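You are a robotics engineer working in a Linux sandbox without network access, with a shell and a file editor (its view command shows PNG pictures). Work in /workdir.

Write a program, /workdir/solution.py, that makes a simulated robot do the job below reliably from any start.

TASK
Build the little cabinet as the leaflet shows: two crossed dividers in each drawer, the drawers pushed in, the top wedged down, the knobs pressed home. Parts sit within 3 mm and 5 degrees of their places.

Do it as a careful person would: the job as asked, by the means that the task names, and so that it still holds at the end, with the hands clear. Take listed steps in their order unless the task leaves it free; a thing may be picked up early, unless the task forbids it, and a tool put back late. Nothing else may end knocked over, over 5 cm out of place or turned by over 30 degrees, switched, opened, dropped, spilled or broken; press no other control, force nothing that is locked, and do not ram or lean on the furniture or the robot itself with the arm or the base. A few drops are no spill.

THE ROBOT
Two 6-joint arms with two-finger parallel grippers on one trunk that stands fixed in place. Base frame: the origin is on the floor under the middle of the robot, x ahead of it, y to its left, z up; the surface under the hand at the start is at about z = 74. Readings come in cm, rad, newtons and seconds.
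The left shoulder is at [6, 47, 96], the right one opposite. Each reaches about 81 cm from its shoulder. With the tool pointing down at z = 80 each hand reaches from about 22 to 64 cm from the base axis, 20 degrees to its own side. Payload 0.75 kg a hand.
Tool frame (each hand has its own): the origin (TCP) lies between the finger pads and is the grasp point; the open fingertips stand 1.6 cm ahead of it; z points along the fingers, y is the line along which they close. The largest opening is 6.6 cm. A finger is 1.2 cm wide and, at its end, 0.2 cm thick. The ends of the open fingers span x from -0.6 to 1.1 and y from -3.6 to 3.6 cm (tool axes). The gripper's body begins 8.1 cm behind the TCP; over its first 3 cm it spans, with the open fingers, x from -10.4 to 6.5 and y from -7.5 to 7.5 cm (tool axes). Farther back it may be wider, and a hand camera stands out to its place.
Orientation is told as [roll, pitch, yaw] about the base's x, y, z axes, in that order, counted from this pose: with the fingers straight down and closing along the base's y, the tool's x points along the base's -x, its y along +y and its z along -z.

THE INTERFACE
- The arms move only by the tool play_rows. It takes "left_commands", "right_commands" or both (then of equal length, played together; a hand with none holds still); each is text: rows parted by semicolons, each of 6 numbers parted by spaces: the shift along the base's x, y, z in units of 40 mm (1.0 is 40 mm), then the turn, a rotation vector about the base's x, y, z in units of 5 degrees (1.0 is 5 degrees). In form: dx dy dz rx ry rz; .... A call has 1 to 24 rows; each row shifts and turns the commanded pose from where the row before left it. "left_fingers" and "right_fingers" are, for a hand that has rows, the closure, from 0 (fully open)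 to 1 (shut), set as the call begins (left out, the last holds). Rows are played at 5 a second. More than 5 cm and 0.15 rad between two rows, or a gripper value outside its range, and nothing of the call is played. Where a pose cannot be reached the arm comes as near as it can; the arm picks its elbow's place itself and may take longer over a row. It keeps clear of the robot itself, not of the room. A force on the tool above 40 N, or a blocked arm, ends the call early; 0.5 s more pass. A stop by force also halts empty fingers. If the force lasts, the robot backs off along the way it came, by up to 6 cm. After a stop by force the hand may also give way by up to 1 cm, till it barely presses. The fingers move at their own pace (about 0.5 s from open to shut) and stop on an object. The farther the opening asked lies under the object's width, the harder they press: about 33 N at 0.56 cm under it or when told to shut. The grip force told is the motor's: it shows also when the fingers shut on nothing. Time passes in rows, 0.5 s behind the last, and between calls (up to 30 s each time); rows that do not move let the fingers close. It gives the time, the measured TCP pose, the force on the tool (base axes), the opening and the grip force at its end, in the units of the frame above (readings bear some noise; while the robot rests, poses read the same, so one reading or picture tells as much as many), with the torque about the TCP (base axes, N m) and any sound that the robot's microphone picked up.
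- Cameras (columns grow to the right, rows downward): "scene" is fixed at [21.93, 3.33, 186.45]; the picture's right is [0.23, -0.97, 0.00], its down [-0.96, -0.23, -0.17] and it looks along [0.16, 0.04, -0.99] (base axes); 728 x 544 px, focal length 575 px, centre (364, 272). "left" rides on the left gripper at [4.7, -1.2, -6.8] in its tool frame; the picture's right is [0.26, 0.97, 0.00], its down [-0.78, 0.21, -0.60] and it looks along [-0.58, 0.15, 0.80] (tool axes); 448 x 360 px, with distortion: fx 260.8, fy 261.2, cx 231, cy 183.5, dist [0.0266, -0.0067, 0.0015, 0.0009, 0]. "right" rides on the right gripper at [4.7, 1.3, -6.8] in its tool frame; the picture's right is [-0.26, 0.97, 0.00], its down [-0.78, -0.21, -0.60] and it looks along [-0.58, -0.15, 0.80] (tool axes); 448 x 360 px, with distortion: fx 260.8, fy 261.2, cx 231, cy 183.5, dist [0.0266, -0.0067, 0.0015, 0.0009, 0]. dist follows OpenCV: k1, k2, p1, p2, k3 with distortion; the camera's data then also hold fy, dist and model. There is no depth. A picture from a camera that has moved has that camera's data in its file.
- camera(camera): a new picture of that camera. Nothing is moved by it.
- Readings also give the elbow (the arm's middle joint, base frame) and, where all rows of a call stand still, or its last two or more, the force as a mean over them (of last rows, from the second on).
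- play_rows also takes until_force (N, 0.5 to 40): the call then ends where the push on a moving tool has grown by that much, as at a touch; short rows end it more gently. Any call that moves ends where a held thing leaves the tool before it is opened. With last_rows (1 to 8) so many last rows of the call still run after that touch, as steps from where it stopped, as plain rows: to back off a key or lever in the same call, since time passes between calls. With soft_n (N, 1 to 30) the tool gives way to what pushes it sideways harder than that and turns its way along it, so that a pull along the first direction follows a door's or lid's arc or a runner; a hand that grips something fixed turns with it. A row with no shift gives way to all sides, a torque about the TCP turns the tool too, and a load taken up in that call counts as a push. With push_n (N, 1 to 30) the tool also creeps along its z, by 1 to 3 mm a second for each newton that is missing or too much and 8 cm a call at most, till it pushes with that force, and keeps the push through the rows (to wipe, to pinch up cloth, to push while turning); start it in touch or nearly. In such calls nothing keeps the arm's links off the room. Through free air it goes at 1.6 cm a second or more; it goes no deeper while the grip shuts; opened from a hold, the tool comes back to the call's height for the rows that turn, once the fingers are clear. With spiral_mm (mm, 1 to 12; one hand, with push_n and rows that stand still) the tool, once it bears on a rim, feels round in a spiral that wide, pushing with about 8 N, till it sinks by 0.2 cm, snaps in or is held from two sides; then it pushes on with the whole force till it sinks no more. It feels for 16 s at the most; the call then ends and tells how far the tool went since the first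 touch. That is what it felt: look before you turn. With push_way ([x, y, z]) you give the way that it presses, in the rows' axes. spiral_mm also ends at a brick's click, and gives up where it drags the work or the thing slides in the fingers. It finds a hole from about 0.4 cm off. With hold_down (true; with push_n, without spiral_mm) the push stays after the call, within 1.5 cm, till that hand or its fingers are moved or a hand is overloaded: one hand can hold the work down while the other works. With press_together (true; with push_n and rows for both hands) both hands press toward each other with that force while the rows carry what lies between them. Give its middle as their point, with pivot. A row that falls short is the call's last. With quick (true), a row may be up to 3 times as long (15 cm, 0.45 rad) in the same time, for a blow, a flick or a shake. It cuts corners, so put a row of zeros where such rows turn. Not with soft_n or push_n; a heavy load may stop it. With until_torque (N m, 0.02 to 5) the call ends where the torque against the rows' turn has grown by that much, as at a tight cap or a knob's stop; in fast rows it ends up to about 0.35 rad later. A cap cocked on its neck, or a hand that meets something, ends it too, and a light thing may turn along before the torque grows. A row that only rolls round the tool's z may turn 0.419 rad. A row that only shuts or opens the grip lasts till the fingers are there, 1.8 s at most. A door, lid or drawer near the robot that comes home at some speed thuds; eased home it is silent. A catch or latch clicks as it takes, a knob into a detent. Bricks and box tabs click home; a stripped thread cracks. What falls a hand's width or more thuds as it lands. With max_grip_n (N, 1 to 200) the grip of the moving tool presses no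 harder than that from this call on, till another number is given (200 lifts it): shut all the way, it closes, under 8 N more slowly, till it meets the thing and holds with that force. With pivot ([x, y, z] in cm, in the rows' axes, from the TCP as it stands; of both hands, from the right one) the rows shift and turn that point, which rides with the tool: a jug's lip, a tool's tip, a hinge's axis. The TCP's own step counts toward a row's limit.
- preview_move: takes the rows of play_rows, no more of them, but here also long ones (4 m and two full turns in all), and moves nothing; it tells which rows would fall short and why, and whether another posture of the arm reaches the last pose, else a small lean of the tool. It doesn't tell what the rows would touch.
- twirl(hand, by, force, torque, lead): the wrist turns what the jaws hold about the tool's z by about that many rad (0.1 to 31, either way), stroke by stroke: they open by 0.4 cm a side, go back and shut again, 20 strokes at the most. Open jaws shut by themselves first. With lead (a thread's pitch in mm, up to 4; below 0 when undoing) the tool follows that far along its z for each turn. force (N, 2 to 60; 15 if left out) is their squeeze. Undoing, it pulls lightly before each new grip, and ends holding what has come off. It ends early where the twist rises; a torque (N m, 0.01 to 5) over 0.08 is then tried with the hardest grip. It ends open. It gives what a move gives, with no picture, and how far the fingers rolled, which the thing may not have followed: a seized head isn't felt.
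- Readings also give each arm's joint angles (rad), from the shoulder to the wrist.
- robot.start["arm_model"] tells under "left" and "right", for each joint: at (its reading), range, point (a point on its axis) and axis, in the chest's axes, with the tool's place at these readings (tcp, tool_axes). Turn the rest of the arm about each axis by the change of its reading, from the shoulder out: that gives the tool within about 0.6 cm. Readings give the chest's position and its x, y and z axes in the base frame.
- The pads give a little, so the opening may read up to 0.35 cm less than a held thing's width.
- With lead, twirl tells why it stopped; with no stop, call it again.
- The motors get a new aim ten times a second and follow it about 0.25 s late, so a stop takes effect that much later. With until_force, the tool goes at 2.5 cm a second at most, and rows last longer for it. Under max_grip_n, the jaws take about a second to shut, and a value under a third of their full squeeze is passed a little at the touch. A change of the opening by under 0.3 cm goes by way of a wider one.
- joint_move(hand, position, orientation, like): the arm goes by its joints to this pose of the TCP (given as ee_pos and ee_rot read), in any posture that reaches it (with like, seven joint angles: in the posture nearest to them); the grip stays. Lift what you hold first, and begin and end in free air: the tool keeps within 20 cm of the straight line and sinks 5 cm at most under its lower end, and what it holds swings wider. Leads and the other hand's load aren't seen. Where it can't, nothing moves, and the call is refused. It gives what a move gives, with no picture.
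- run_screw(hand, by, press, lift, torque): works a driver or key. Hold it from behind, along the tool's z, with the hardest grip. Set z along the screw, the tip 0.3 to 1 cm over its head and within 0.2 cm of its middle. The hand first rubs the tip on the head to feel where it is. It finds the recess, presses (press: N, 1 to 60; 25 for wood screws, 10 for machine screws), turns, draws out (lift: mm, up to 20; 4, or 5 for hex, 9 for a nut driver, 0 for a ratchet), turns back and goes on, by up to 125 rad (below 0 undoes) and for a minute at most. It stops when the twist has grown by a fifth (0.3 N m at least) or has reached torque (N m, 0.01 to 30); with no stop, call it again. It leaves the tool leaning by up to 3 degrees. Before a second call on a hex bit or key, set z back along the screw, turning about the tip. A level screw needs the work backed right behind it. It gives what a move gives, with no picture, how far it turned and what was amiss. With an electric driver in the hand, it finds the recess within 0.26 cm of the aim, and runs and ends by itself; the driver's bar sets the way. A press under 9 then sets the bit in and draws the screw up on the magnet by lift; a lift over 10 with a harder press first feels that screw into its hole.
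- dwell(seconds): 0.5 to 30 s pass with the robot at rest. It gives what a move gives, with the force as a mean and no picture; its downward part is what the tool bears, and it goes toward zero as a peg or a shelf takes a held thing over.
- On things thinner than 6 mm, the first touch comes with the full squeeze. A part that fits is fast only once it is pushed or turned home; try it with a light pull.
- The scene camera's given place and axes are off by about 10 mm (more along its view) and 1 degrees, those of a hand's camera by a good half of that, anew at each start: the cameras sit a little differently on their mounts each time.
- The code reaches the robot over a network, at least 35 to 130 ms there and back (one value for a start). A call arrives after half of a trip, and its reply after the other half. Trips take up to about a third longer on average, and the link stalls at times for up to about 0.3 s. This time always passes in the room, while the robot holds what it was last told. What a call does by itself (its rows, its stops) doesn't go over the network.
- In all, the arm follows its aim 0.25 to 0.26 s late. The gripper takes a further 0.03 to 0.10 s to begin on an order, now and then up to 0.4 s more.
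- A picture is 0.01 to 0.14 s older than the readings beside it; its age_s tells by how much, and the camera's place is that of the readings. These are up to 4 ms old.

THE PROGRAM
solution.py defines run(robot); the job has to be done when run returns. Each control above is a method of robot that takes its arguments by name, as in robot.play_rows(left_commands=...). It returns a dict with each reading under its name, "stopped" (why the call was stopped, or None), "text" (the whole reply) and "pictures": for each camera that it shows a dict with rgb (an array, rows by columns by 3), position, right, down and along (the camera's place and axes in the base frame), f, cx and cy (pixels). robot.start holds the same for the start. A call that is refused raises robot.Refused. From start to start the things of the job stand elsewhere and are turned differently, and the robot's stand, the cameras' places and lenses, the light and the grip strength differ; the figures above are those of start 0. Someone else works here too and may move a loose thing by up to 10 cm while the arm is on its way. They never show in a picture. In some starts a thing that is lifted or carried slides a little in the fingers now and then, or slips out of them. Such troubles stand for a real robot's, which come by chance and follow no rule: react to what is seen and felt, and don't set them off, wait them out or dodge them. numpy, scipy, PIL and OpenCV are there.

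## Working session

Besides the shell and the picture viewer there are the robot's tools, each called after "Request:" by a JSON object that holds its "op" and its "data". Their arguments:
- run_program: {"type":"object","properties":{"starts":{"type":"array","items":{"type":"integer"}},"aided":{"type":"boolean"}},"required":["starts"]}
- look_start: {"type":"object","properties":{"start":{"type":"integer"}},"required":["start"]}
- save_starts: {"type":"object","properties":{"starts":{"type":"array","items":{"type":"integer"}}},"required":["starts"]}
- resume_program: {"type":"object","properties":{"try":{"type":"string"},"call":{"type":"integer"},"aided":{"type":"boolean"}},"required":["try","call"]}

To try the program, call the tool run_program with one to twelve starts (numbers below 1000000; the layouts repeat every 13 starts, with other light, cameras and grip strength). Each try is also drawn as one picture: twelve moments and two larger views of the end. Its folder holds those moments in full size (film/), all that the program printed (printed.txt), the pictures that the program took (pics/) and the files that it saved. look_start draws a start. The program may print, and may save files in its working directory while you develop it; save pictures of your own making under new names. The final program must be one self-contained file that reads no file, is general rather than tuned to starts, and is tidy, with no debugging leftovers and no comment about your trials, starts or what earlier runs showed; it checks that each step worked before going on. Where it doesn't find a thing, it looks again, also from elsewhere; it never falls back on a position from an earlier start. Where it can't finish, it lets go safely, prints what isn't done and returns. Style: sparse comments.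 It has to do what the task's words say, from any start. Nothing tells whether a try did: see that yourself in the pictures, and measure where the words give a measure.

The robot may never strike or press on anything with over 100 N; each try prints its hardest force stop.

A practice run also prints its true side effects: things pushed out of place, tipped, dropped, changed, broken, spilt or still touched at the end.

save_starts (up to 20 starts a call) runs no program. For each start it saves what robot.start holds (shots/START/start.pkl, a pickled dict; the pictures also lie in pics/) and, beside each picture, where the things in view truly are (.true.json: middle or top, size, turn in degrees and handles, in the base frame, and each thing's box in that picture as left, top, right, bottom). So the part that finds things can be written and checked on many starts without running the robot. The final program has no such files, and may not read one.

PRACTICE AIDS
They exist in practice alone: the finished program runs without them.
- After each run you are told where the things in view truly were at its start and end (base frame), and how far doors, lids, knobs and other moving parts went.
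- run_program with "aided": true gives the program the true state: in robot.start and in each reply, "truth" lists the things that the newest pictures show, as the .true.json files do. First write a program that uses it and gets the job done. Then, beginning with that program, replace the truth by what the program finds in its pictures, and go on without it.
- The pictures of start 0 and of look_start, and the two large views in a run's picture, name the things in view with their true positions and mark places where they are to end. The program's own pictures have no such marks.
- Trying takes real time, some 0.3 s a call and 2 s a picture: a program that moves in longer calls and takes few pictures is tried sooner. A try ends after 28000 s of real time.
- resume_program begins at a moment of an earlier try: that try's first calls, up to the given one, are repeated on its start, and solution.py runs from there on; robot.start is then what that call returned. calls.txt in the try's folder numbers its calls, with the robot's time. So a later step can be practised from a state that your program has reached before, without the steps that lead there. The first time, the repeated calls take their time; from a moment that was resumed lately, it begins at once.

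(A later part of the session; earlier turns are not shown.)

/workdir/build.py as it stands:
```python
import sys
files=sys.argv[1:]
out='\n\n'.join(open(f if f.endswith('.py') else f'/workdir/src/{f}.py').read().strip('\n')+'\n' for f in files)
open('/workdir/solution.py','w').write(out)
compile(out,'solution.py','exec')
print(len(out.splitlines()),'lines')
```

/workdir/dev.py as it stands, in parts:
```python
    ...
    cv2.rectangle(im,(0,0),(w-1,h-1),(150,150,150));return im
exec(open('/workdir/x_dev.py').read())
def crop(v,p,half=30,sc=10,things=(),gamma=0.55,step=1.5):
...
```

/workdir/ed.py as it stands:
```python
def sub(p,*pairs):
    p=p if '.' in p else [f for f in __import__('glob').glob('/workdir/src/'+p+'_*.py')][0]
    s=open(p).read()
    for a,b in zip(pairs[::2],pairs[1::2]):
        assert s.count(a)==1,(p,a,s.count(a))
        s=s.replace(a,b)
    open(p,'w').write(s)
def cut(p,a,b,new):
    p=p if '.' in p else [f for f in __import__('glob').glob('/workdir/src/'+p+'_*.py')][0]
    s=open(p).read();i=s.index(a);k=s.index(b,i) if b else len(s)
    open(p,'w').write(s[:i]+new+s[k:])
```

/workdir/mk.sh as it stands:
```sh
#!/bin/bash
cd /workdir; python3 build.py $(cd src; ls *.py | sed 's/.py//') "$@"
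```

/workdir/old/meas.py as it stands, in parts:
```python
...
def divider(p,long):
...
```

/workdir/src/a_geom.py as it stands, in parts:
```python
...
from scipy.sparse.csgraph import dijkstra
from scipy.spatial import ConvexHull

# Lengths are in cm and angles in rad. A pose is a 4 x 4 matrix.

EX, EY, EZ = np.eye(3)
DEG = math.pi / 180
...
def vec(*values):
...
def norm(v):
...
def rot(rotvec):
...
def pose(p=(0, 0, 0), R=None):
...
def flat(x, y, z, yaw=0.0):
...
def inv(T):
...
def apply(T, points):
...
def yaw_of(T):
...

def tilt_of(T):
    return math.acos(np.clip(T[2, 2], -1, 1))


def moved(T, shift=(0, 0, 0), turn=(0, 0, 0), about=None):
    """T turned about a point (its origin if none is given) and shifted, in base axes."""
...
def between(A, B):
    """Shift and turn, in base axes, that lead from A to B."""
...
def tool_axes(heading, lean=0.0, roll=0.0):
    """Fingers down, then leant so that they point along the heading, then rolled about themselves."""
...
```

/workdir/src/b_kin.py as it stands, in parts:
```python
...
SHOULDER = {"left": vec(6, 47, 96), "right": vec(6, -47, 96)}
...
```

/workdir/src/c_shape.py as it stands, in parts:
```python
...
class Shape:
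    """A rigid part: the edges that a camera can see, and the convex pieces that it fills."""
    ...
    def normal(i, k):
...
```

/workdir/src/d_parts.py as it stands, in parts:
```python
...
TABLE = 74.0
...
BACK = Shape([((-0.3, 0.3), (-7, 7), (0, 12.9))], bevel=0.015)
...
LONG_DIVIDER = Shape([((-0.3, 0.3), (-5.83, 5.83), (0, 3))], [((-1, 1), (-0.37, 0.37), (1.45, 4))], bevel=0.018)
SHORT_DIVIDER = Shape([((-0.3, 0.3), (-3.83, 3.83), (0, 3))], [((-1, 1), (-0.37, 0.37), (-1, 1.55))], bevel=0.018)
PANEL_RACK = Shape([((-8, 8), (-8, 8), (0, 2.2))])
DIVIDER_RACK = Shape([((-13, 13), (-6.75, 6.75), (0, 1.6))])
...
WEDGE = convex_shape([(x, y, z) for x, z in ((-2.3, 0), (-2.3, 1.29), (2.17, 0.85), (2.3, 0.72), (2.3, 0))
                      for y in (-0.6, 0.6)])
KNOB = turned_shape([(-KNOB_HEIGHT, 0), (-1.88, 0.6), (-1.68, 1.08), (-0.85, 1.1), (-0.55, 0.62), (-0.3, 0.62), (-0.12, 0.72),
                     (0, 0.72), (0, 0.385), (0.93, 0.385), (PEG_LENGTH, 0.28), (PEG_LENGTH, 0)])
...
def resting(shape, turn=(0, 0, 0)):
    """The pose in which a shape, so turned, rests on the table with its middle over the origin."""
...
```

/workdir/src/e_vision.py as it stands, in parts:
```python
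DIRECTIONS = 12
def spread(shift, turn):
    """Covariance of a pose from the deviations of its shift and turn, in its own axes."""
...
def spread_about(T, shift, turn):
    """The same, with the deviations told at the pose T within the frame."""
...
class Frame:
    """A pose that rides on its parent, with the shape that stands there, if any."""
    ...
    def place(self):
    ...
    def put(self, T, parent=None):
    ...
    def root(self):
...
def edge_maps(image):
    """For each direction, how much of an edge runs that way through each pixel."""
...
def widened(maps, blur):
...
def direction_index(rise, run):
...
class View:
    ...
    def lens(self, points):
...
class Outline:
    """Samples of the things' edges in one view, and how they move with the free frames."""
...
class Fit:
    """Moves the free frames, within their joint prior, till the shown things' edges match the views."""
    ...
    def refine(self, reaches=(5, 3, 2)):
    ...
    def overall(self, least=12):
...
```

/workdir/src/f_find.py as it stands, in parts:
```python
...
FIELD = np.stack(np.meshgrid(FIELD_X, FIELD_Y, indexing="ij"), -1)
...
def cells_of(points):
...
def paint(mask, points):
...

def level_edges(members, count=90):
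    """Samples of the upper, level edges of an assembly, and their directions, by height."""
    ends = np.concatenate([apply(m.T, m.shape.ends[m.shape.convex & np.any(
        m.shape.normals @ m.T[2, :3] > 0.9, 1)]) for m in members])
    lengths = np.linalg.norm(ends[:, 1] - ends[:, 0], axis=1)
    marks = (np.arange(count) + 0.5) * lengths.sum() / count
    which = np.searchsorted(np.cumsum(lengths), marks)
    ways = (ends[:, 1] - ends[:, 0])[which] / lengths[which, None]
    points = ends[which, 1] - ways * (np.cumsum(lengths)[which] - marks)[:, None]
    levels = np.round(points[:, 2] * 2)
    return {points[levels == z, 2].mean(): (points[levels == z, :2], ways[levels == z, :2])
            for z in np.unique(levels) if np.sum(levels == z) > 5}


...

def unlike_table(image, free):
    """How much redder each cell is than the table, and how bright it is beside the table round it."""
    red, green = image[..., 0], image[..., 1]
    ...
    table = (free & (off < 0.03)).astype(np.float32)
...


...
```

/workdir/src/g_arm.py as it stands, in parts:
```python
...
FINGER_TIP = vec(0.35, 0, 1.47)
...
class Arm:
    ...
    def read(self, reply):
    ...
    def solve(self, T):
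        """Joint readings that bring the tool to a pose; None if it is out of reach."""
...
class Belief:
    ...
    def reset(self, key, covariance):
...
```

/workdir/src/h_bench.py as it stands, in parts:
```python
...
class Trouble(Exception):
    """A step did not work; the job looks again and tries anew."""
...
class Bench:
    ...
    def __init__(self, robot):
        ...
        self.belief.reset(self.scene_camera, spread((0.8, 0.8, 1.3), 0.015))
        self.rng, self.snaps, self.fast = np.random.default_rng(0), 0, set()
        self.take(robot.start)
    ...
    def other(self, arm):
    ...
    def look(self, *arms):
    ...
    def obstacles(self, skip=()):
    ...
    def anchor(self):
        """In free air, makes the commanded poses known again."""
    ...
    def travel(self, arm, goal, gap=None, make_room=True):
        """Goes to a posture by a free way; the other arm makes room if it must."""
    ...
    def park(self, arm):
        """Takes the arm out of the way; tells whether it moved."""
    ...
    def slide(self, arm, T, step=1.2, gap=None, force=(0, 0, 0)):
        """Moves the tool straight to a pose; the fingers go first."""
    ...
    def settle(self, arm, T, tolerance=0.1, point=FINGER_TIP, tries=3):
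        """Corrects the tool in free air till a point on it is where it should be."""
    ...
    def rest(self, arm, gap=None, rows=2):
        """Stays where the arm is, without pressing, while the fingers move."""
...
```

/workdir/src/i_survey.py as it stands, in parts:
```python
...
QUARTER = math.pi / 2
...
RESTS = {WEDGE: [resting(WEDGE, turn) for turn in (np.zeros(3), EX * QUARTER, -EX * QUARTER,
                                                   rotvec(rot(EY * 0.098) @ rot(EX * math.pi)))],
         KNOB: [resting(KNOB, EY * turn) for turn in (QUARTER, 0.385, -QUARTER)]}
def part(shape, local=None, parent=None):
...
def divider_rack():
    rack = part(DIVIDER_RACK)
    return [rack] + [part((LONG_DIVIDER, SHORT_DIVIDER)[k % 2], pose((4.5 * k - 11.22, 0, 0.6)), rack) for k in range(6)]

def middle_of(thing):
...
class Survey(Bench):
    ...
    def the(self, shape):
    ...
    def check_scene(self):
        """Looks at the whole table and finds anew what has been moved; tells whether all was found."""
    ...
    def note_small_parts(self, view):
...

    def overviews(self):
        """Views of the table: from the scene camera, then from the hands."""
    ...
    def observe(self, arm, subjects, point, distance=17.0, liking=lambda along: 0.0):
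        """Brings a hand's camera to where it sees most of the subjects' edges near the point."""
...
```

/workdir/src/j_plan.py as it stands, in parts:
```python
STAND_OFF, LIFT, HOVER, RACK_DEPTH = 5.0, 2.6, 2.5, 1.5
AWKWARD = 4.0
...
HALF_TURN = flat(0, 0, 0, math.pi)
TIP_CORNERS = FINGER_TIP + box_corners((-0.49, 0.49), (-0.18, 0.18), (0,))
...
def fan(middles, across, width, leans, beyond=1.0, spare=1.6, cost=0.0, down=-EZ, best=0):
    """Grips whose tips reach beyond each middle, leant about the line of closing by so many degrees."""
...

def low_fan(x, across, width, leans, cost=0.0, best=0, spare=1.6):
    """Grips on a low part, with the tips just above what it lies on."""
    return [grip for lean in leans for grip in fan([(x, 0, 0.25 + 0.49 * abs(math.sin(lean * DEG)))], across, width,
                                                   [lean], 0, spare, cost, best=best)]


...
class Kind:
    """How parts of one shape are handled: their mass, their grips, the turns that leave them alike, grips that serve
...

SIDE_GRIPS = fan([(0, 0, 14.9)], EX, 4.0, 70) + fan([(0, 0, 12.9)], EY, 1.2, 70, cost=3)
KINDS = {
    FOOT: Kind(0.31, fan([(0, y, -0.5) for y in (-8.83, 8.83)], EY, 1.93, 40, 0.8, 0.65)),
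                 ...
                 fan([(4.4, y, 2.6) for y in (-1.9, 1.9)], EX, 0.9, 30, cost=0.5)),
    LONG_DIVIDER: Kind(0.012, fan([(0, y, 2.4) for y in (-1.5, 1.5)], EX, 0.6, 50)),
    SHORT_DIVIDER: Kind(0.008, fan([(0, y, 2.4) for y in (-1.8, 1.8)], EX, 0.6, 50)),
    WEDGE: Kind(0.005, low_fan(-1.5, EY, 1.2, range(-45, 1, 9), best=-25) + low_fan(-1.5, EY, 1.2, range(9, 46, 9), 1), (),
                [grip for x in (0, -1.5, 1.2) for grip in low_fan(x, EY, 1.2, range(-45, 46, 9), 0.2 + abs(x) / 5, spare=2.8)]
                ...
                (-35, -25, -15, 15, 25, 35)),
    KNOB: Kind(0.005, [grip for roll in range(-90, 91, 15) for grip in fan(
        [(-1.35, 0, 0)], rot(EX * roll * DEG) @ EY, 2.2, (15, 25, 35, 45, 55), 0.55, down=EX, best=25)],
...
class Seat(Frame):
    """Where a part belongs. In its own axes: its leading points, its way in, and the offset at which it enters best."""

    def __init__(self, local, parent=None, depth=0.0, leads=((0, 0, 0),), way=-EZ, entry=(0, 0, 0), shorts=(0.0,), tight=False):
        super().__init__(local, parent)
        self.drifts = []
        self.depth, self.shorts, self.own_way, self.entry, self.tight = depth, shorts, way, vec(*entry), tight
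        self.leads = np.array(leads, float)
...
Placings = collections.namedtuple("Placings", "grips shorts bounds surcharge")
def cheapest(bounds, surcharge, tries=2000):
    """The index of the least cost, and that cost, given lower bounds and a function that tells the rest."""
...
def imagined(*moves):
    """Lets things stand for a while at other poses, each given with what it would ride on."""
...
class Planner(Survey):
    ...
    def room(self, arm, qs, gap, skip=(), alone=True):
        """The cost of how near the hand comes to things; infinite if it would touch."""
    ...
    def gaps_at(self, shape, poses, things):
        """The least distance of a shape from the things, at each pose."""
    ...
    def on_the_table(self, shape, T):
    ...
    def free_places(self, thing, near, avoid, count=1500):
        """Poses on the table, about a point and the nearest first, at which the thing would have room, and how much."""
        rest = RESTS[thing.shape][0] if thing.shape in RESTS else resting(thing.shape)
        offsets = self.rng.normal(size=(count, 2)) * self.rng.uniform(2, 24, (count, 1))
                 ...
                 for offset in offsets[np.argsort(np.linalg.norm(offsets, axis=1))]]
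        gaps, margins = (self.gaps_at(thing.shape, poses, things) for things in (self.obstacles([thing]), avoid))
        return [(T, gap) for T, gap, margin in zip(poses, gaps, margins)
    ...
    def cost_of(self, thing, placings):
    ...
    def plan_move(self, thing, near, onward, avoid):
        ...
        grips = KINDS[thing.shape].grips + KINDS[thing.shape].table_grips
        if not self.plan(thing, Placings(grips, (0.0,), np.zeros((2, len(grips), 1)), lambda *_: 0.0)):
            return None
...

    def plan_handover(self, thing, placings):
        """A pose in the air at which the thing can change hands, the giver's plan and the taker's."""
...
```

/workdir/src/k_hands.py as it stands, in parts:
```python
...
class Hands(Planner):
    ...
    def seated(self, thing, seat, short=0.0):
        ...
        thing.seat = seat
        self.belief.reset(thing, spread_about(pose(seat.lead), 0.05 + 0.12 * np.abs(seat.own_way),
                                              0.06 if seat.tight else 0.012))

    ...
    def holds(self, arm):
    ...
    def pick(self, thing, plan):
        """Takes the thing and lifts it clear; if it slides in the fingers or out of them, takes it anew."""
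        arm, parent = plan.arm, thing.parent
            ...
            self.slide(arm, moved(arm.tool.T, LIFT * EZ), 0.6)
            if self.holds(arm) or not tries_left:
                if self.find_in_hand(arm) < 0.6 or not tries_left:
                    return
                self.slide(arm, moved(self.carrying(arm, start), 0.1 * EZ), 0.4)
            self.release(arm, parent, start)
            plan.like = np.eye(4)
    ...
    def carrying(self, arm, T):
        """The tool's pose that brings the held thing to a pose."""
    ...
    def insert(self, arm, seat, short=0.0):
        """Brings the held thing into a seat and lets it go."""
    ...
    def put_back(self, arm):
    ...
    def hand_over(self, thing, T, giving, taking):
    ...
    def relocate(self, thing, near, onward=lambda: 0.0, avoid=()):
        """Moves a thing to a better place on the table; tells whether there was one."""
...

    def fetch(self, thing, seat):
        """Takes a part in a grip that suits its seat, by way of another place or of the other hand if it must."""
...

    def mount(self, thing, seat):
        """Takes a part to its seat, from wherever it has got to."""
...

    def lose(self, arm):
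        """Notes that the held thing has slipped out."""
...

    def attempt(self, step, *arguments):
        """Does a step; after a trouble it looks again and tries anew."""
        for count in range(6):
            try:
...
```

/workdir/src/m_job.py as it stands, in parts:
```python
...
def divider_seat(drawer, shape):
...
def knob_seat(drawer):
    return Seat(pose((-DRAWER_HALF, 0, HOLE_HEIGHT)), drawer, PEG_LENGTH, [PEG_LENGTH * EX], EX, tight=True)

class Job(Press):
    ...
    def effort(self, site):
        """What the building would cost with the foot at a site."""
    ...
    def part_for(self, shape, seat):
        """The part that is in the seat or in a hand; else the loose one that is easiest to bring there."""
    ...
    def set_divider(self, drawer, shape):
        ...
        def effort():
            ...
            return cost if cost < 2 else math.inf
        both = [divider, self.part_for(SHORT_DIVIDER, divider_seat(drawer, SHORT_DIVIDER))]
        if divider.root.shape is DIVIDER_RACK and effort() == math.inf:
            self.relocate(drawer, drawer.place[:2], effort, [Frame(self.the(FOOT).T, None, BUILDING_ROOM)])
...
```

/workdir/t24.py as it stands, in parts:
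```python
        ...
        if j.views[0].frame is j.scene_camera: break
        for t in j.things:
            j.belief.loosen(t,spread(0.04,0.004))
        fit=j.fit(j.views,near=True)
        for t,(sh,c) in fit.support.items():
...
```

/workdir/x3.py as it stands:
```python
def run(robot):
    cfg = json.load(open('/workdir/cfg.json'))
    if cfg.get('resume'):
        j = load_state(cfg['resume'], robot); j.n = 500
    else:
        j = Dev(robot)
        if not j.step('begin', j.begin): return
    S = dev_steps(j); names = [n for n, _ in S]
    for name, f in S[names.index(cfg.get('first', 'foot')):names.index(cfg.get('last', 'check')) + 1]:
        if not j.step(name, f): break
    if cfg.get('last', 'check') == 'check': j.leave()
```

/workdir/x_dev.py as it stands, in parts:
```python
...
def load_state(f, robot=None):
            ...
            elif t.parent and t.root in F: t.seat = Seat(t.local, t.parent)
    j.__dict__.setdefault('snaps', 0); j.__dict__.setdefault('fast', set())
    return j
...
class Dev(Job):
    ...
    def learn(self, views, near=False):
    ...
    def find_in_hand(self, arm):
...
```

```bash
cd /workdir; cat > e6.py <<'E'
from ed import *
sub('a', 'from scipy.spatial import ConvexHull\n', 'from scipy.spatial import ConvexHull\nfrom scipy.spatial.transform import Rotation\n')
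sub('d', 'PANEL_RACK = Shape(', '''DIVIDERS = (LONG_DIVIDER, SHORT_DIVIDER)
SLOTS = [(pose((4.5 * k - 11.22, 0, 0.6)), DIVIDERS[k % 2]) for k in range(6)]
PANEL_RACK = Shape(''')
sub('f', '''def level_edges(members, count=90):
    """Samples of the upper, level edges of an assembly, and their directions, by height."""
    ends = np.concatenate([apply(m.T, m.shape.ends[m.shape.convex & np.any(
        m.shape.normals @ m.T[2, :3] > 0.9, 1)]) for m in members])
    lengths = np.linalg.norm(ends[:, 1] - ends[:, 0], axis=1)
    marks = (np.arange(count) + 0.5) * lengths.sum() / count
    which = np.searchsorted(np.cumsum(lengths), marks)
    ways = (ends[:, 1] - ends[:, 0])[which] / lengths[which, None]
    points = ends[which, 1] - ways * (np.cumsum(lengths)[which] - marks)[:, None]
''', '''def spaced(ends, count):
    """Points spaced evenly along edges, with the direction and the index of the edge at each."""
    lengths = np.linalg.norm(ends[:, 1] - ends[:, 0], axis=1)
    marks = (np.arange(count) + 0.5) * lengths.sum() / count
    which = np.searchsorted(np.cumsum(lengths), marks)
    ways = (ends[:, 1] - ends[:, 0])[which] / lengths[which, None]
    return ends[which, 1] - ways * (np.cumsum(lengths)[which] - marks)[:, None], ways, which


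def level_edges(members):
    """Samples of the upper, level edges of an assembly, and their directions, by height."""
    points, ways, _ = spaced(np.concatenate([apply(m.T, m.shape.ends[m.shape.convex & np.any(
        m.shape.normals @ m.T[2, :3] > 0.9, 1)]) for m in members]), 90)
''', '''def unlike_table(image, free):''', '''def height_map(things):
    heights = np.full(FIELD.shape[:2], TABLE)
    for thing in things:
        for piece in thing.shape.pieces:
            mask, corners = np.zeros(heights.shape, np.uint8), apply(thing.T, piece)
            paint(mask, corners)
            heights = np.maximum(heights, mask * corners[:, 2].max())
    return heights


def landings(shape, point, heights, rng, count=20000):
    """Random turns and places with which a shape may have come to rest, level or leaning, about a point."""
    odds = np.repeat(1 / (shape.high - shape.low), 2)
    faces = Rotation.from_rotvec(math.pi / 2 * np.array([EY, -EY, EX, -EX, 0 * EX, 2 * EX]))
    tilts = rng.normal(0, 0.5, (count, 3)) * (rng.uniform(size=(count, 3)) < (0.3, 0.3, 0))
    turns = (Rotation.from_rotvec(np.outer(rng.uniform(0, 2 * math.pi, count), EZ)) * Rotation.from_rotvec(tilts)
             * faces[rng.choice(6, count, p=odds / odds.sum())]).as_matrix()
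    places = (point + rng.normal(0, 1.5 + 0.35 * shape.radius, (count, 3)) - turns @ shape.middle) * (1, 1, 0)
    skin = shape.skin(0.4 * shape.radius) @ turns.transpose(0, 2, 1) + places[:, None]
    i, j = np.moveaxis(np.round(cells_of(skin)).astype(int).clip(0, np.array(heights.shape) - 1), -1, 0)
    solid = rng.uniform(0, 3, (count, 1)).clip(0, 1)
    return turns, places + np.outer((TABLE + solid * (heights[i, j] - TABLE) - skin[..., 2]).max(1), EZ)


def unexplained(view, things):
    """The view's edge maps without the edges of the things."""
    maps, known = np.array(edge_maps(view.image)), Outline(view, things, things, step=1.5)
    for (u, v), k in zip(known.pixels.astype(int), direction_index(known.along[:, 1], known.along[:, 0])):
        maps[np.arange(k - 1, k + 2) % DIRECTIONS, v - 2:v + 4, u - 2:u + 4] = 0
    return maps


def evidence(view, maps, shape, turns, places):
    """How well the shape's edges meet those of the maps, at each of many poses."""
    points, ways, which = spaced(shape.ends[shape.convex], 48)
    normals, back = shape.normals[shape.convex][which], inv(view.frame.T)
    eyes = np.einsum("nji,nj->ni", turns, view.frame.place - places)
    facing = np.any(np.einsum("mkj,nj->nmk", normals, eyes) > np.einsum("mkj,mj->mk", normals, points), 2)
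    axes = (back[:3, :3] @ turns).transpose(0, 2, 1)
    local = points @ axes + apply(back, places)[:, None]
    pixels = view.lens(local)
    along = view.lens(local + 0.1 * ways @ axes) - pixels
    u, v = np.moveaxis((pixels + 0.5).clip(0, view.size - 1).astype(int), -1, 0)
    facing &= np.all((pixels > 0) & (pixels < view.size), 2)
    return np.sum(facing * (maps[direction_index(along[..., 1], along[..., 0]), v, u] - 80.0), 1)


def fallen_poses(views, shape, point, things, rng, count=14):
    """The likeliest poses of a shape that has fallen among the things about a point."""
    heights, edges = height_map(things), [unexplained(view, things) for view in views]
    flocks = (landings(shape, point, heights, rng) for _ in range(12))
    for blur, keep in ((0.5, 400), (0.4, 200), (0.3, 100), (0.2, 50), (0.15, count)):
        maps = [widened(own, max(1, round(blur * view.focal[0] / norm(point - view.frame.place))))
                for view, own in zip(views, edges)]
        merits, turns, places = map(np.concatenate, zip(*[
            (sum(evidence(view, own, shape, *flock) for view, own in zip(views, maps)), *flock) for flock in flocks]))
        order, leaders = np.argsort(-merits)[:5000], []
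        corners = shape.corners[[0, 3, 5, -1]] @ turns[order].transpose(0, 2, 1) + places[order, None]
        while len(order) and len(leaders) < keep:
            leaders.append(order[0])
            apart = np.abs(corners - corners[0]).max((1, 2)) > 0.8
            order, corners = order[apart], corners[apart]
        noise = rng.normal(0, 0.6 * blur, (2, 40 * len(leaders), 3)) * (np.arange(40 * len(leaders)) % 40 > 0)[:, None]
        parents = np.repeat(leaders, 40)
        children = Rotation.from_rotvec(noise[0] / (0.5 * shape.radius)).as_matrix() @ turns[parents]
        flocks = [(children, places[parents] + noise[1] + (turns[parents] - children) @ shape.middle)]
    return [pose(places[k], turns[k]) for k in leaders]


def unlike_table(image, free):''')
sub('i', '''[part((LONG_DIVIDER, SHORT_DIVIDER)[k % 2], pose((4.5 * k - 11.22, 0, 0.6)), rack) for k in range(6)]''',
 '''[part(shape, slot, rack) for slot, shape in SLOTS]''',
'''    def overviews(self):''', '''    def find_fallen(self, thing, point):
        """Searches about a point for a large part that has fallen, and may lie in any way."""
        arm = min(self.arms, key=lambda arm: (arm.held is not None, norm(point - SHOULDER[arm.side])))
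        self.look(None)
        views, side = self.views, self.rng.normal(size=3)
        views[0].blockers = [Frame(part.T, None, part.shape) for part in views[0].blockers]
        if self.observe(arm, [], point, 14 + 1.6 * thing.shape.radius, lambda along: along @ side - 5 * abs(along[2] + 0.85)):
            self.look(arm)
            views += self.views
        known, results = [other for other in self.things if other.root is not thing], []
        members, before = [other for other in self.things if other.root is thing], thing.local
        for thing.local in fallen_poses(views, thing.shape, point, known, self.rng):
            fit = Fit(views, members, self.things, [thing], spread(0.2, 0.06), 4).refine((4, 3, 2))
            results.append((fit.score, fit.overall(), thing.local))
        _, match, local = max(results, key=lambda result: result[0])
        thing.local = local if match > 0.6 else before
        if match <= 0.6:
            raise Trouble(f"the fallen {thing.name} is not to be seen")
        self.belief.reset(thing, spread(0.2, 0.04))
        self.learn(views, near=True)

    def overviews(self):''')
sub('h', 'self.rng, self.snaps, self.fast = np.random.default_rng(0), 0, set()', 'self.rng, self.snaps, self.fast, self.fallen = np.random.default_rng(0), 0, set(), {}')
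sub('j', '''def low_fan(x, across, width, leans, cost=0.0, best=0, spare=1.6):
    """Grips on a low part, with the tips just above what it lies on."""
    return [grip for lean in leans for grip in fan([(x, 0, 0.25 + 0.49 * abs(math.sin(lean * DEG)))], across, width,
                                                   [lean], 0, spare, cost, best=best)]
''', '''def low_fan(point, across, width, leans, cost=0.0, best=0, spare=1.6, down=-EZ):
    """Grips on a low part, with the lowest corner of the tips as low as the point."""
    return [grip for lean in leans for grip in fan([point - down * 0.49 * abs(math.sin(lean * DEG))], across, width,
                                                   [lean], 0, spare, cost, down, best)]


def divider_grips(y):
    """From above across its thickness, and across its height for when it lies flat."""
    return fan([(0, -y, 2.4), (0, y, 2.4)], EX, 0.6, 50) + [
        grip for at in (-y, y) for grip in low_fan(vec(-0.14, at, 1.5), EZ, 3.0, range(-55, 56, 11), 1, spare=1.2, down=-EX)]
''', '''SIDE_GRIPS = fan([(0, 0, 14.9)], EX, 4.0, 70) + fan([(0, 0, 12.9)], EY, 1.2, 70, cost=3)
''', '''SIDE_GRIPS = (fan([(0, 0, 14.9)], EX, 4.0, 70) + fan([(0, 0, 12.9)], EY, 1.2, 70, cost=3)
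              + fan([(0, 0, 13.9)], EX, 4.0, (-90, -70, -60, -50, 50, 60, 70, 90), 0, cost=4))
LEANS = range(-45, 46, 9)
''', 'fan([(0, y, 2.4) for y in (-1.5, 1.5)], EX, 0.6, 50)', 'divider_grips(1.5)', 'fan([(0, y, 2.4) for y in (-1.8, 1.8)], EX, 0.6, 50)', 'divider_grips(1.8)')
cut('j', '    WEDGE: Kind(', '    KNOB: Kind(', '''    WEDGE: Kind(0.005, low_fan(vec(-1.5, 0, 0.25), EY, 1.2, LEANS[:6], best=-25)
                + low_fan(vec(-1.5, 0, 0.25), EY, 1.2, LEANS[6:], 1), (),
                [grip for x in (0, -1.5, 1.2) for grip in low_fan(vec(x, 0, 0.25), EY, 1.2, LEANS, 0.2 + abs(x) / 5, spare=2.8)]
                + low_fan(0.25 * EZ, EY, 1.2, LEANS) + low_fan(0.25 * EZ, EX, 4.6, LEANS, 7), (-35, -25, -15, 15, 25, 35)),
''')
sub('j', '''shorts=(0.0,), tight=False):''', '''shorts=(0.0,),
                 wobble=0.012, tight=False):''', '''        self.drifts = []
''', '''        self.wobble, self.drifts = wobble, []
''')
sub('m', 'EX, tight=True)', 'EX, wobble=0.06, tight=True)')
sub('k', '''spread_about(pose(seat.lead), 0.05 + 0.12 * np.abs(seat.own_way),
                                              0.06 if seat.tight else 0.012))''', '''spread_about(pose(seat.lead), 0.05 + 0.12 * np.abs(seat.own_way), seat.wobble))''')
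cut('j', '        rest = RESTS[thing.shape][0] if', '        gaps, margins =', '''        rest = RESTS[thing.shape][0] if thing.shape in RESTS else resting(thing.shape, levelling(thing.T))
        offsets = self.rng.normal(size=(count, 2)) * self.rng.uniform(2, 24, (count, 1))
        sway = 0.6 if thing.shape is KNOB or (thing.shape is not WEDGE and rest[2, 2] > 0.9) else math.pi
        poses = [flat(*(near + offset), 0, yaw_of(thing.T) * (thing.shape is not KNOB) + self.rng.uniform(-sway, sway)) @ rest
                 for offset in offsets[np.argsort(np.linalg.norm(offsets, axis=1))]]
''')
sub('a', '''def tilt_of(T):''', '''def levelling(T):
    """The turn that points straight up whichever axis of a pose is most nearly upright, seen from the pose."""
    axis = np.abs(T[2, :3]).argmax()
    return math.pi / 2 * np.array([[EY, -EY], [-EX, EX], [2 * EX, 0 * EX]])[axis, int(T[2, axis] > 0)]


def tilt_of(T):''')
cut('j', '        if not self.plan(thing, Placings(grips, (0.0,)', '    def plan_handover', '''        easiest = self.plan(thing, Placings(grips, (0.0,), np.tile([[grip.cost] for grip in grips], (2, 1, 1)), lambda *_: 0.0))
        found, places = [], self.free_places(thing, near, avoid) if easiest else []
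        for k, (T, gap) in enumerate(places[::1 + len(places) // 150]):
            plan = len(found) < 5 and self.plan(thing, self.placings(thing, Seat(T)))
            if plan and plan.cost < easiest.cost + 2 + 0.04 * k:
                with imagined((thing, T, None)):
                    cost = onward()
                found += [(cost + plan.cost - 0.6 * gap, T, plan)] * (cost < math.inf)
        return min(found, key=lambda entry: entry[0])[1:] if found else None

    def plan_stopover(self, divider):
        """A seat in the rack for a fallen divider, upright or else on end, with its cost and its plan; None if there is none."""
        rack, half, found = self.the(DIVIDER_RACK), divider.shape.high[1], []
        taken = [thing.local[0, 3] for thing in self.things if thing.parent is rack and thing is not divider]
        for slot, shape in SLOTS:
            if shape is divider.shape and all(abs(x - slot[0, 3]) > 1 for x in taken):
                upright = Seat(slot, rack, RACK_DEPTH, (half * EY, -half * EY))
                on_end = [Seat(slot @ turn @ pose((0, 1.5, half), rot(EX * QUARTER)), rack, SLOT_DEPTH,
                               [(0, -half, 0), (0, -half, 3)], -EY, wobble=0.07) for turn in (np.eye(4), HALF_TURN)]
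                for seat in [upright] + on_end:
                    plan = self.plan(divider, self.placings(divider, seat))
                    if plan:
                        with imagined((divider, seat.T, rack)):
                            onward = 0 if seat is upright else 5 + self.cost_of(divider, self.placings(divider, upright))
                        found += [(plan.cost + onward, seat, plan)] * (onward < math.inf)
        return min(found, key=lambda entry: entry[0]) if found else None

    def plan_shove(self, thing):
        """A hand, and where its shut fingers begin and end a sweep that takes the thing to a handier place; or None."""
        corners, middle, sweeps = apply(thing.T, thing.shape.corners), middle_of(thing), []
        for heading, length in itertools.product(range(0, 360, 30), (3, 6)):
            way = rot(EZ * heading * DEG) @ EX
            poses, behind = [moved(thing.T, share * length * way) for share in (0.5, 1)], ((middle - corners) @ way).max()
            gaps = self.gaps_at(thing.shape, poses, self.obstacles([thing]))
            reach = min(abs(norm((middle + length * way - shoulder)[:2]) - 42) for shoulder in SHOULDER.values())
            if gaps.min() > -0.1 and self.on_the_table(thing.shape, poses[1]):
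                sweeps.append((0.4 * reach - gaps[1] + 0.2 * behind, pose(-(behind + 1.5) * way), pose((length - behind) * way)))
        turns = [tool_axes(*angles * DEG) for angles in np.mgrid[0:360:30, 0:56:11, 0:360:45].reshape(3, -1).T]
        tools = np.array([pose(vec(*middle[:2], corners[:, 2].min() + 0.3 - (TIP_CORNERS @ R[2]).min())
                               - R @ FINGER_TIP * (1, 1, 0), R) for R in turns])
        if not sweeps:
            return None
        costs, starts, ends = (np.array(column)[:, None] for column in zip(*sweeps))
        starts, ends = starts @ tools, ends @ tools
        qs, strains = map(np.array, zip(*[arm.reach(pose(LIFT * EZ) @ starts, starts, ends) for arm in self.arms]))

        def surcharge(a, s, g):
            arm, run = self.arms[a], qs[a, s, g]
            return self.room(arm, run[:2], 0) + self.room(arm, np.linspace(run[1], run[2], 5), 0, [thing])
        index, _ = cheapest(strains + costs + tools[:, 2, 2], surcharge)
        return index and (self.arms[index[0]], starts[index[1:]], ends[index[1:]])

''')
sub('j', 'STAND_OFF, LIFT, HOVER, RACK_DEPTH = 5.0, 2.6, 2.5, 1.5', 'STAND_OFF, LIFT, HOVER, RACK_DEPTH, SLOT_DEPTH = 5.0, 2.6, 2.5, 1.5, 1.0')
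sub('k', '''            if self.holds(arm) or not tries_left:
                if self.find_in_hand(arm) < 0.6 or not tries_left:
                    return
                self.slide(arm, moved(self.carrying(arm, start), 0.1 * EZ), 0.4)
''', '''            if self.find_in_hand(arm) < 0.6 or not tries_left:
                return
            self.slide(arm, moved(self.carrying(arm, start), 0.1 * EZ), 0.4)
''', '"""Takes the thing and lifts it clear; if it slides in the fingers or out of them, takes it anew."""', '"""Takes the thing and lifts it clear; if it slides in the fingers, sets it down and takes it anew."""')
cut('k', '    def fetch(self, thing, seat):', '    def mount(', '''    def shove(self, thing):
        """Pushes a thing that no grip takes some way along the table; it must then be found anew."""
        sweep = self.plan_shove(thing)
        if sweep:
            arm, start, end = sweep
            self.travel(arm, arm.solve(moved(start, LIFT * EZ)), 0)
            self.slide(arm, start, 0.6)
            self.settle(arm, start, 0.13)
            thing.local = moved(thing.T, 0.6 * between(start, end)[0])
            self.mislay(thing)
            self.slide(arm, end, 0.5)
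            self.slide(arm, moved(arm.tool.T, LIFT * EZ - 0.1 * between(start, end)[0]), 0.6)

    def make_handy(self, thing, placings):
        """Moves a thing that no grip brings to its seat to where one may; tells whether it could."""
        if thing.shape not in DIVIDERS:
            return thing.parent is None and self.relocate(thing, vec(35, 0), lambda: self.cost_of(thing, placings))
        if thing.parent and tilt_of(thing.T) < 0.3:
            return False
        stopover = self.plan_stopover(thing)
        if stopover:
            _, seat, plan = stopover
            self.pick(thing, plan)
            self.insert(plan.arm, seat)
            return True
        return self.relocate(thing, thing.place[:2], lambda: (self.plan_stopover(thing) or [math.inf])[0])

    def fetch(self, thing, seat):
        """Takes a part in a grip that suits its seat, by way of other places or of the other hand if it must."""
        for _ in range(4):
            placings = self.placings(thing, seat)
            plan = self.plan(thing, placings)
            if (plan is None or plan.cost > AWKWARD) and thing.shape is BACK:
                handover = self.plan_handover(thing, placings)
                if handover and (plan is None or handover[2].cost < plan.cost - 0.5):
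                    return self.hand_over(thing, *handover)
            if plan:
                return self.pick(thing, plan)
            if not self.make_handy(thing, placings):
                break
        if thing.parent is None and thing.shape in (*RESTS, *DIVIDERS):
            self.shove(thing)
        raise Trouble(f"no grip brings the {thing.name} to its place")

''')
cut('k', '    def lose(self, arm):', '    def attempt(', '''    def mislay(self, thing):
        """Notes that the thing lies in an unknown way, somewhere below where it was."""
        if thing.shape in RESTS:
            self.things.remove(thing)
        else:
            self.fallen[thing] = vec(*middle_of(thing)[:2], TABLE + 1.5)
            thing.put(flat(*middle_of(thing)[:2], 0, yaw_of(thing.T)) @ resting(thing.shape, levelling(thing.T)))
            self.belief.reset(thing, spread(0.1, 0.01))

    def recover(self, afresh):
        """Gets a clear view after a trouble; to begin afresh, the hands put back what they hold."""
        for arm in self.arms:
            if arm.held and not self.holds(arm):
                self.mislay(arm.held)
                arm.held, arm.load = None, 0.0
            if arm.held and (afresh or self.find_in_hand(arm) > 1.2):
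                self.put_back(arm)
        for arm in self.arms:
            if arm.adrift or not arm.held:
                self.park(arm)
        self.anchor()
        for thing in list(self.fallen):
            self.find_fallen(thing, self.fallen[thing])
            del self.fallen[thing]
            self.park(min(self.arms, key=lambda arm: (arm.held is not None, norm(thing.place - SHOULDER[arm.side]))))
        if not self.check_scene():
            for arm in self.arms:
                self.park(arm)
            self.check_scene()
        self.things = [thing for thing in self.things if thing.parent or thing.shape not in RESTS]
        self.note_small_parts(self.views[0])

''')
sub('k', 'for count in range(6):', 'for count in range(8):')
sub('m', '''        both = [divider, self.part_for(SHORT_DIVIDER, divider_seat(drawer, SHORT_DIVIDER))]
        if divider.root.shape is DIVIDER_RACK and effort() == math.inf:''', '''        both = [one for one in (divider, self.part_for(SHORT_DIVIDER, divider_seat(drawer, SHORT_DIVIDER)))
                if one.root.shape is DIVIDER_RACK and tilt_of(one.T) < 0.3]
        if divider in both and effort() == math.inf:''')
E
python3 e6.py && sed -i "s/j.__dict__.setdefault('snaps', 0);/j.__dict__.setdefault('snaps', 0); j.__dict__.setdefault('fallen', {});/" x_dev.py && python3 - <<'E'
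s=open('/workdir/x_dev.py').read()
s=s.replace("    j.__dict__.setdefault('snaps', 0);","    for t in j.things:\n        if t.seat: t.seat.__dict__.setdefault('wobble', 0.06 if t.seat.tight else 0.012); t.seat.__dict__.setdefault('drifts', [])\n    j.__dict__.setdefault('snaps', 0);")
open('/workdir/x_dev.py','w').write(s)
E
./mk.sh x_dev.py x3.py; sed -n 163,180p runs/036_start0/log.txt | cut -c1-200
```

```text
2898 lines
  500 c296   look 85L 0.1s long_div 0.77(0.7)
  500 c296     in hand mm [ 0.04  0.18 -0.11] deg [ 0.58 -0.34  0.28] gap 0.45 long divider 
   !! 297 stopped in row 11 (left hand): the held thing left the tool; the commanded pose is now the measured one []
  504 c297  RECOVER False a move failed: stopped in row 11 (left hand): the held thing left the tool; the commanded pose is now the measured one [0.0, 6.6]
  516 c303   look 86S 0.5s divider_ 0.90(0.4) long_div 0.94(0.4) short_di 0.96(0.4) long_div 0.76(25.4) short_di 0.96(0.4)
  516 c303  GRASP long divider left cost 0.83 lean 0 short 0.0 tip [0.  1.5 1.4] z [ 0.  0. -1.] x [ 0. -1.  0.]
  522 c305   look 87L 0.2s long_div 0.55(1.2) short_di 0.59(0.6)
  525 c307    closed gap 0.49 grip 32.4 off mm [ 0.56  0.   -0.  ]
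  526 c309   look 88L 0.3s long_div 0.17(0.0)
  526 c309     in hand mm [ 0.47 -0.05  0.18] deg [-0.13  0.21  0.11] gap 0.49 long divider 
  536 c312   look 89L 0.2s short_di 0.01(0.0)
  536 c312     in hand mm [0.46 0.21 0.48] deg [ 0.52 -0.05  0.15] gap 0.49 long divider 
  538 c314   look 90L 0.1s long_div 0.84(0.6) short_di 0.00(0.0)
  545 c317   look 91R 0.1s long_div 0.79(1.5)
  548 c322   look 92LR 0.6s divider_ 0.48(0.0) short_di 0.29(0.0)
  548 c322     lag 2.38/3.0 beside [0.5 0.1 0. ] deg [ 0.4 -0.1  0. ] F [ 0.9 -0.6  0.3] 
  550 c325   look 93LR 0.6s divider_ 0.47(0.0) short_di 0.44(0.0)
  550 c325     lag 1.56/3.0 beside [-0.3 -0.3  0. ] deg [ 0.3  0.4 -0. ] F [0.6 0.3 1.8] 
```

```bash
cd /workdir; ls; wc -l src/*.py; cat mk.sh; cat mall.sh; cat cfg.json
```

```text
build.py
cfg.json
dev.py
dims.py
e1.py
e2.py
e3.py
e4.py
e5.py
e6.py
ed.py
mall.sh
mk.sh
mock.py
old
pics
runs
sheet.py
shots
show.py
solution.py
src
src_bak_0040
src_bak_0310
src_bak_0445
src_bak_2320
start0
t10.py
t11.py
t12.py
t13.py
t14.py
t15.py
t16.py
t17.py
t18.py
t19.py
t20.py
t21.py
t22.py
t23.py
t24.py
t30.py
t31.py
t32.py
t33.py
t34.py
t35.py
t36.py
t37.py
t38.py
t39.py
t40.py
t41.py
t42.py
t5.py
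t6.py
t7.py
t8.py
t9.py
v
x1.py
x2.py
x3.py
x4.py
x5.py
x_dev.py
   118 src/a_geom.py
    45 src/b_kin.py
   141 src/c_shape.py
    87 src/d_parts.py
   295 src/e_vision.py
   212 src/f_find.py
   168 src/g_arm.py
   299 src/h_bench.py
   241 src/i_survey.py
   302 src/j_plan.py
   432 src/k_hands.py
   107 src/l_press.py
   219 src/m_job.py
    28 src/n_run.py
  2694 total
#!/bin/bash
cd /workdir; python3 build.py $(cd src; ls *.py | sed 's/.py//') "$@"
#!/bin/bash
cd /workdir; echo "$@" | tr ' ' '\n' | xargs -P 2 -I{} sh -c 'timeout 500 python3 -u mock.py {} > v/mock{}.txt 2>&1'
for n in "$@"; do grep '!!\|Error' v/mock$n.txt; tail -n 1 v/mock$n.txt | sed 's/longd:l0.. short:l0.. //g' | cut -c1-420; done
{}
```

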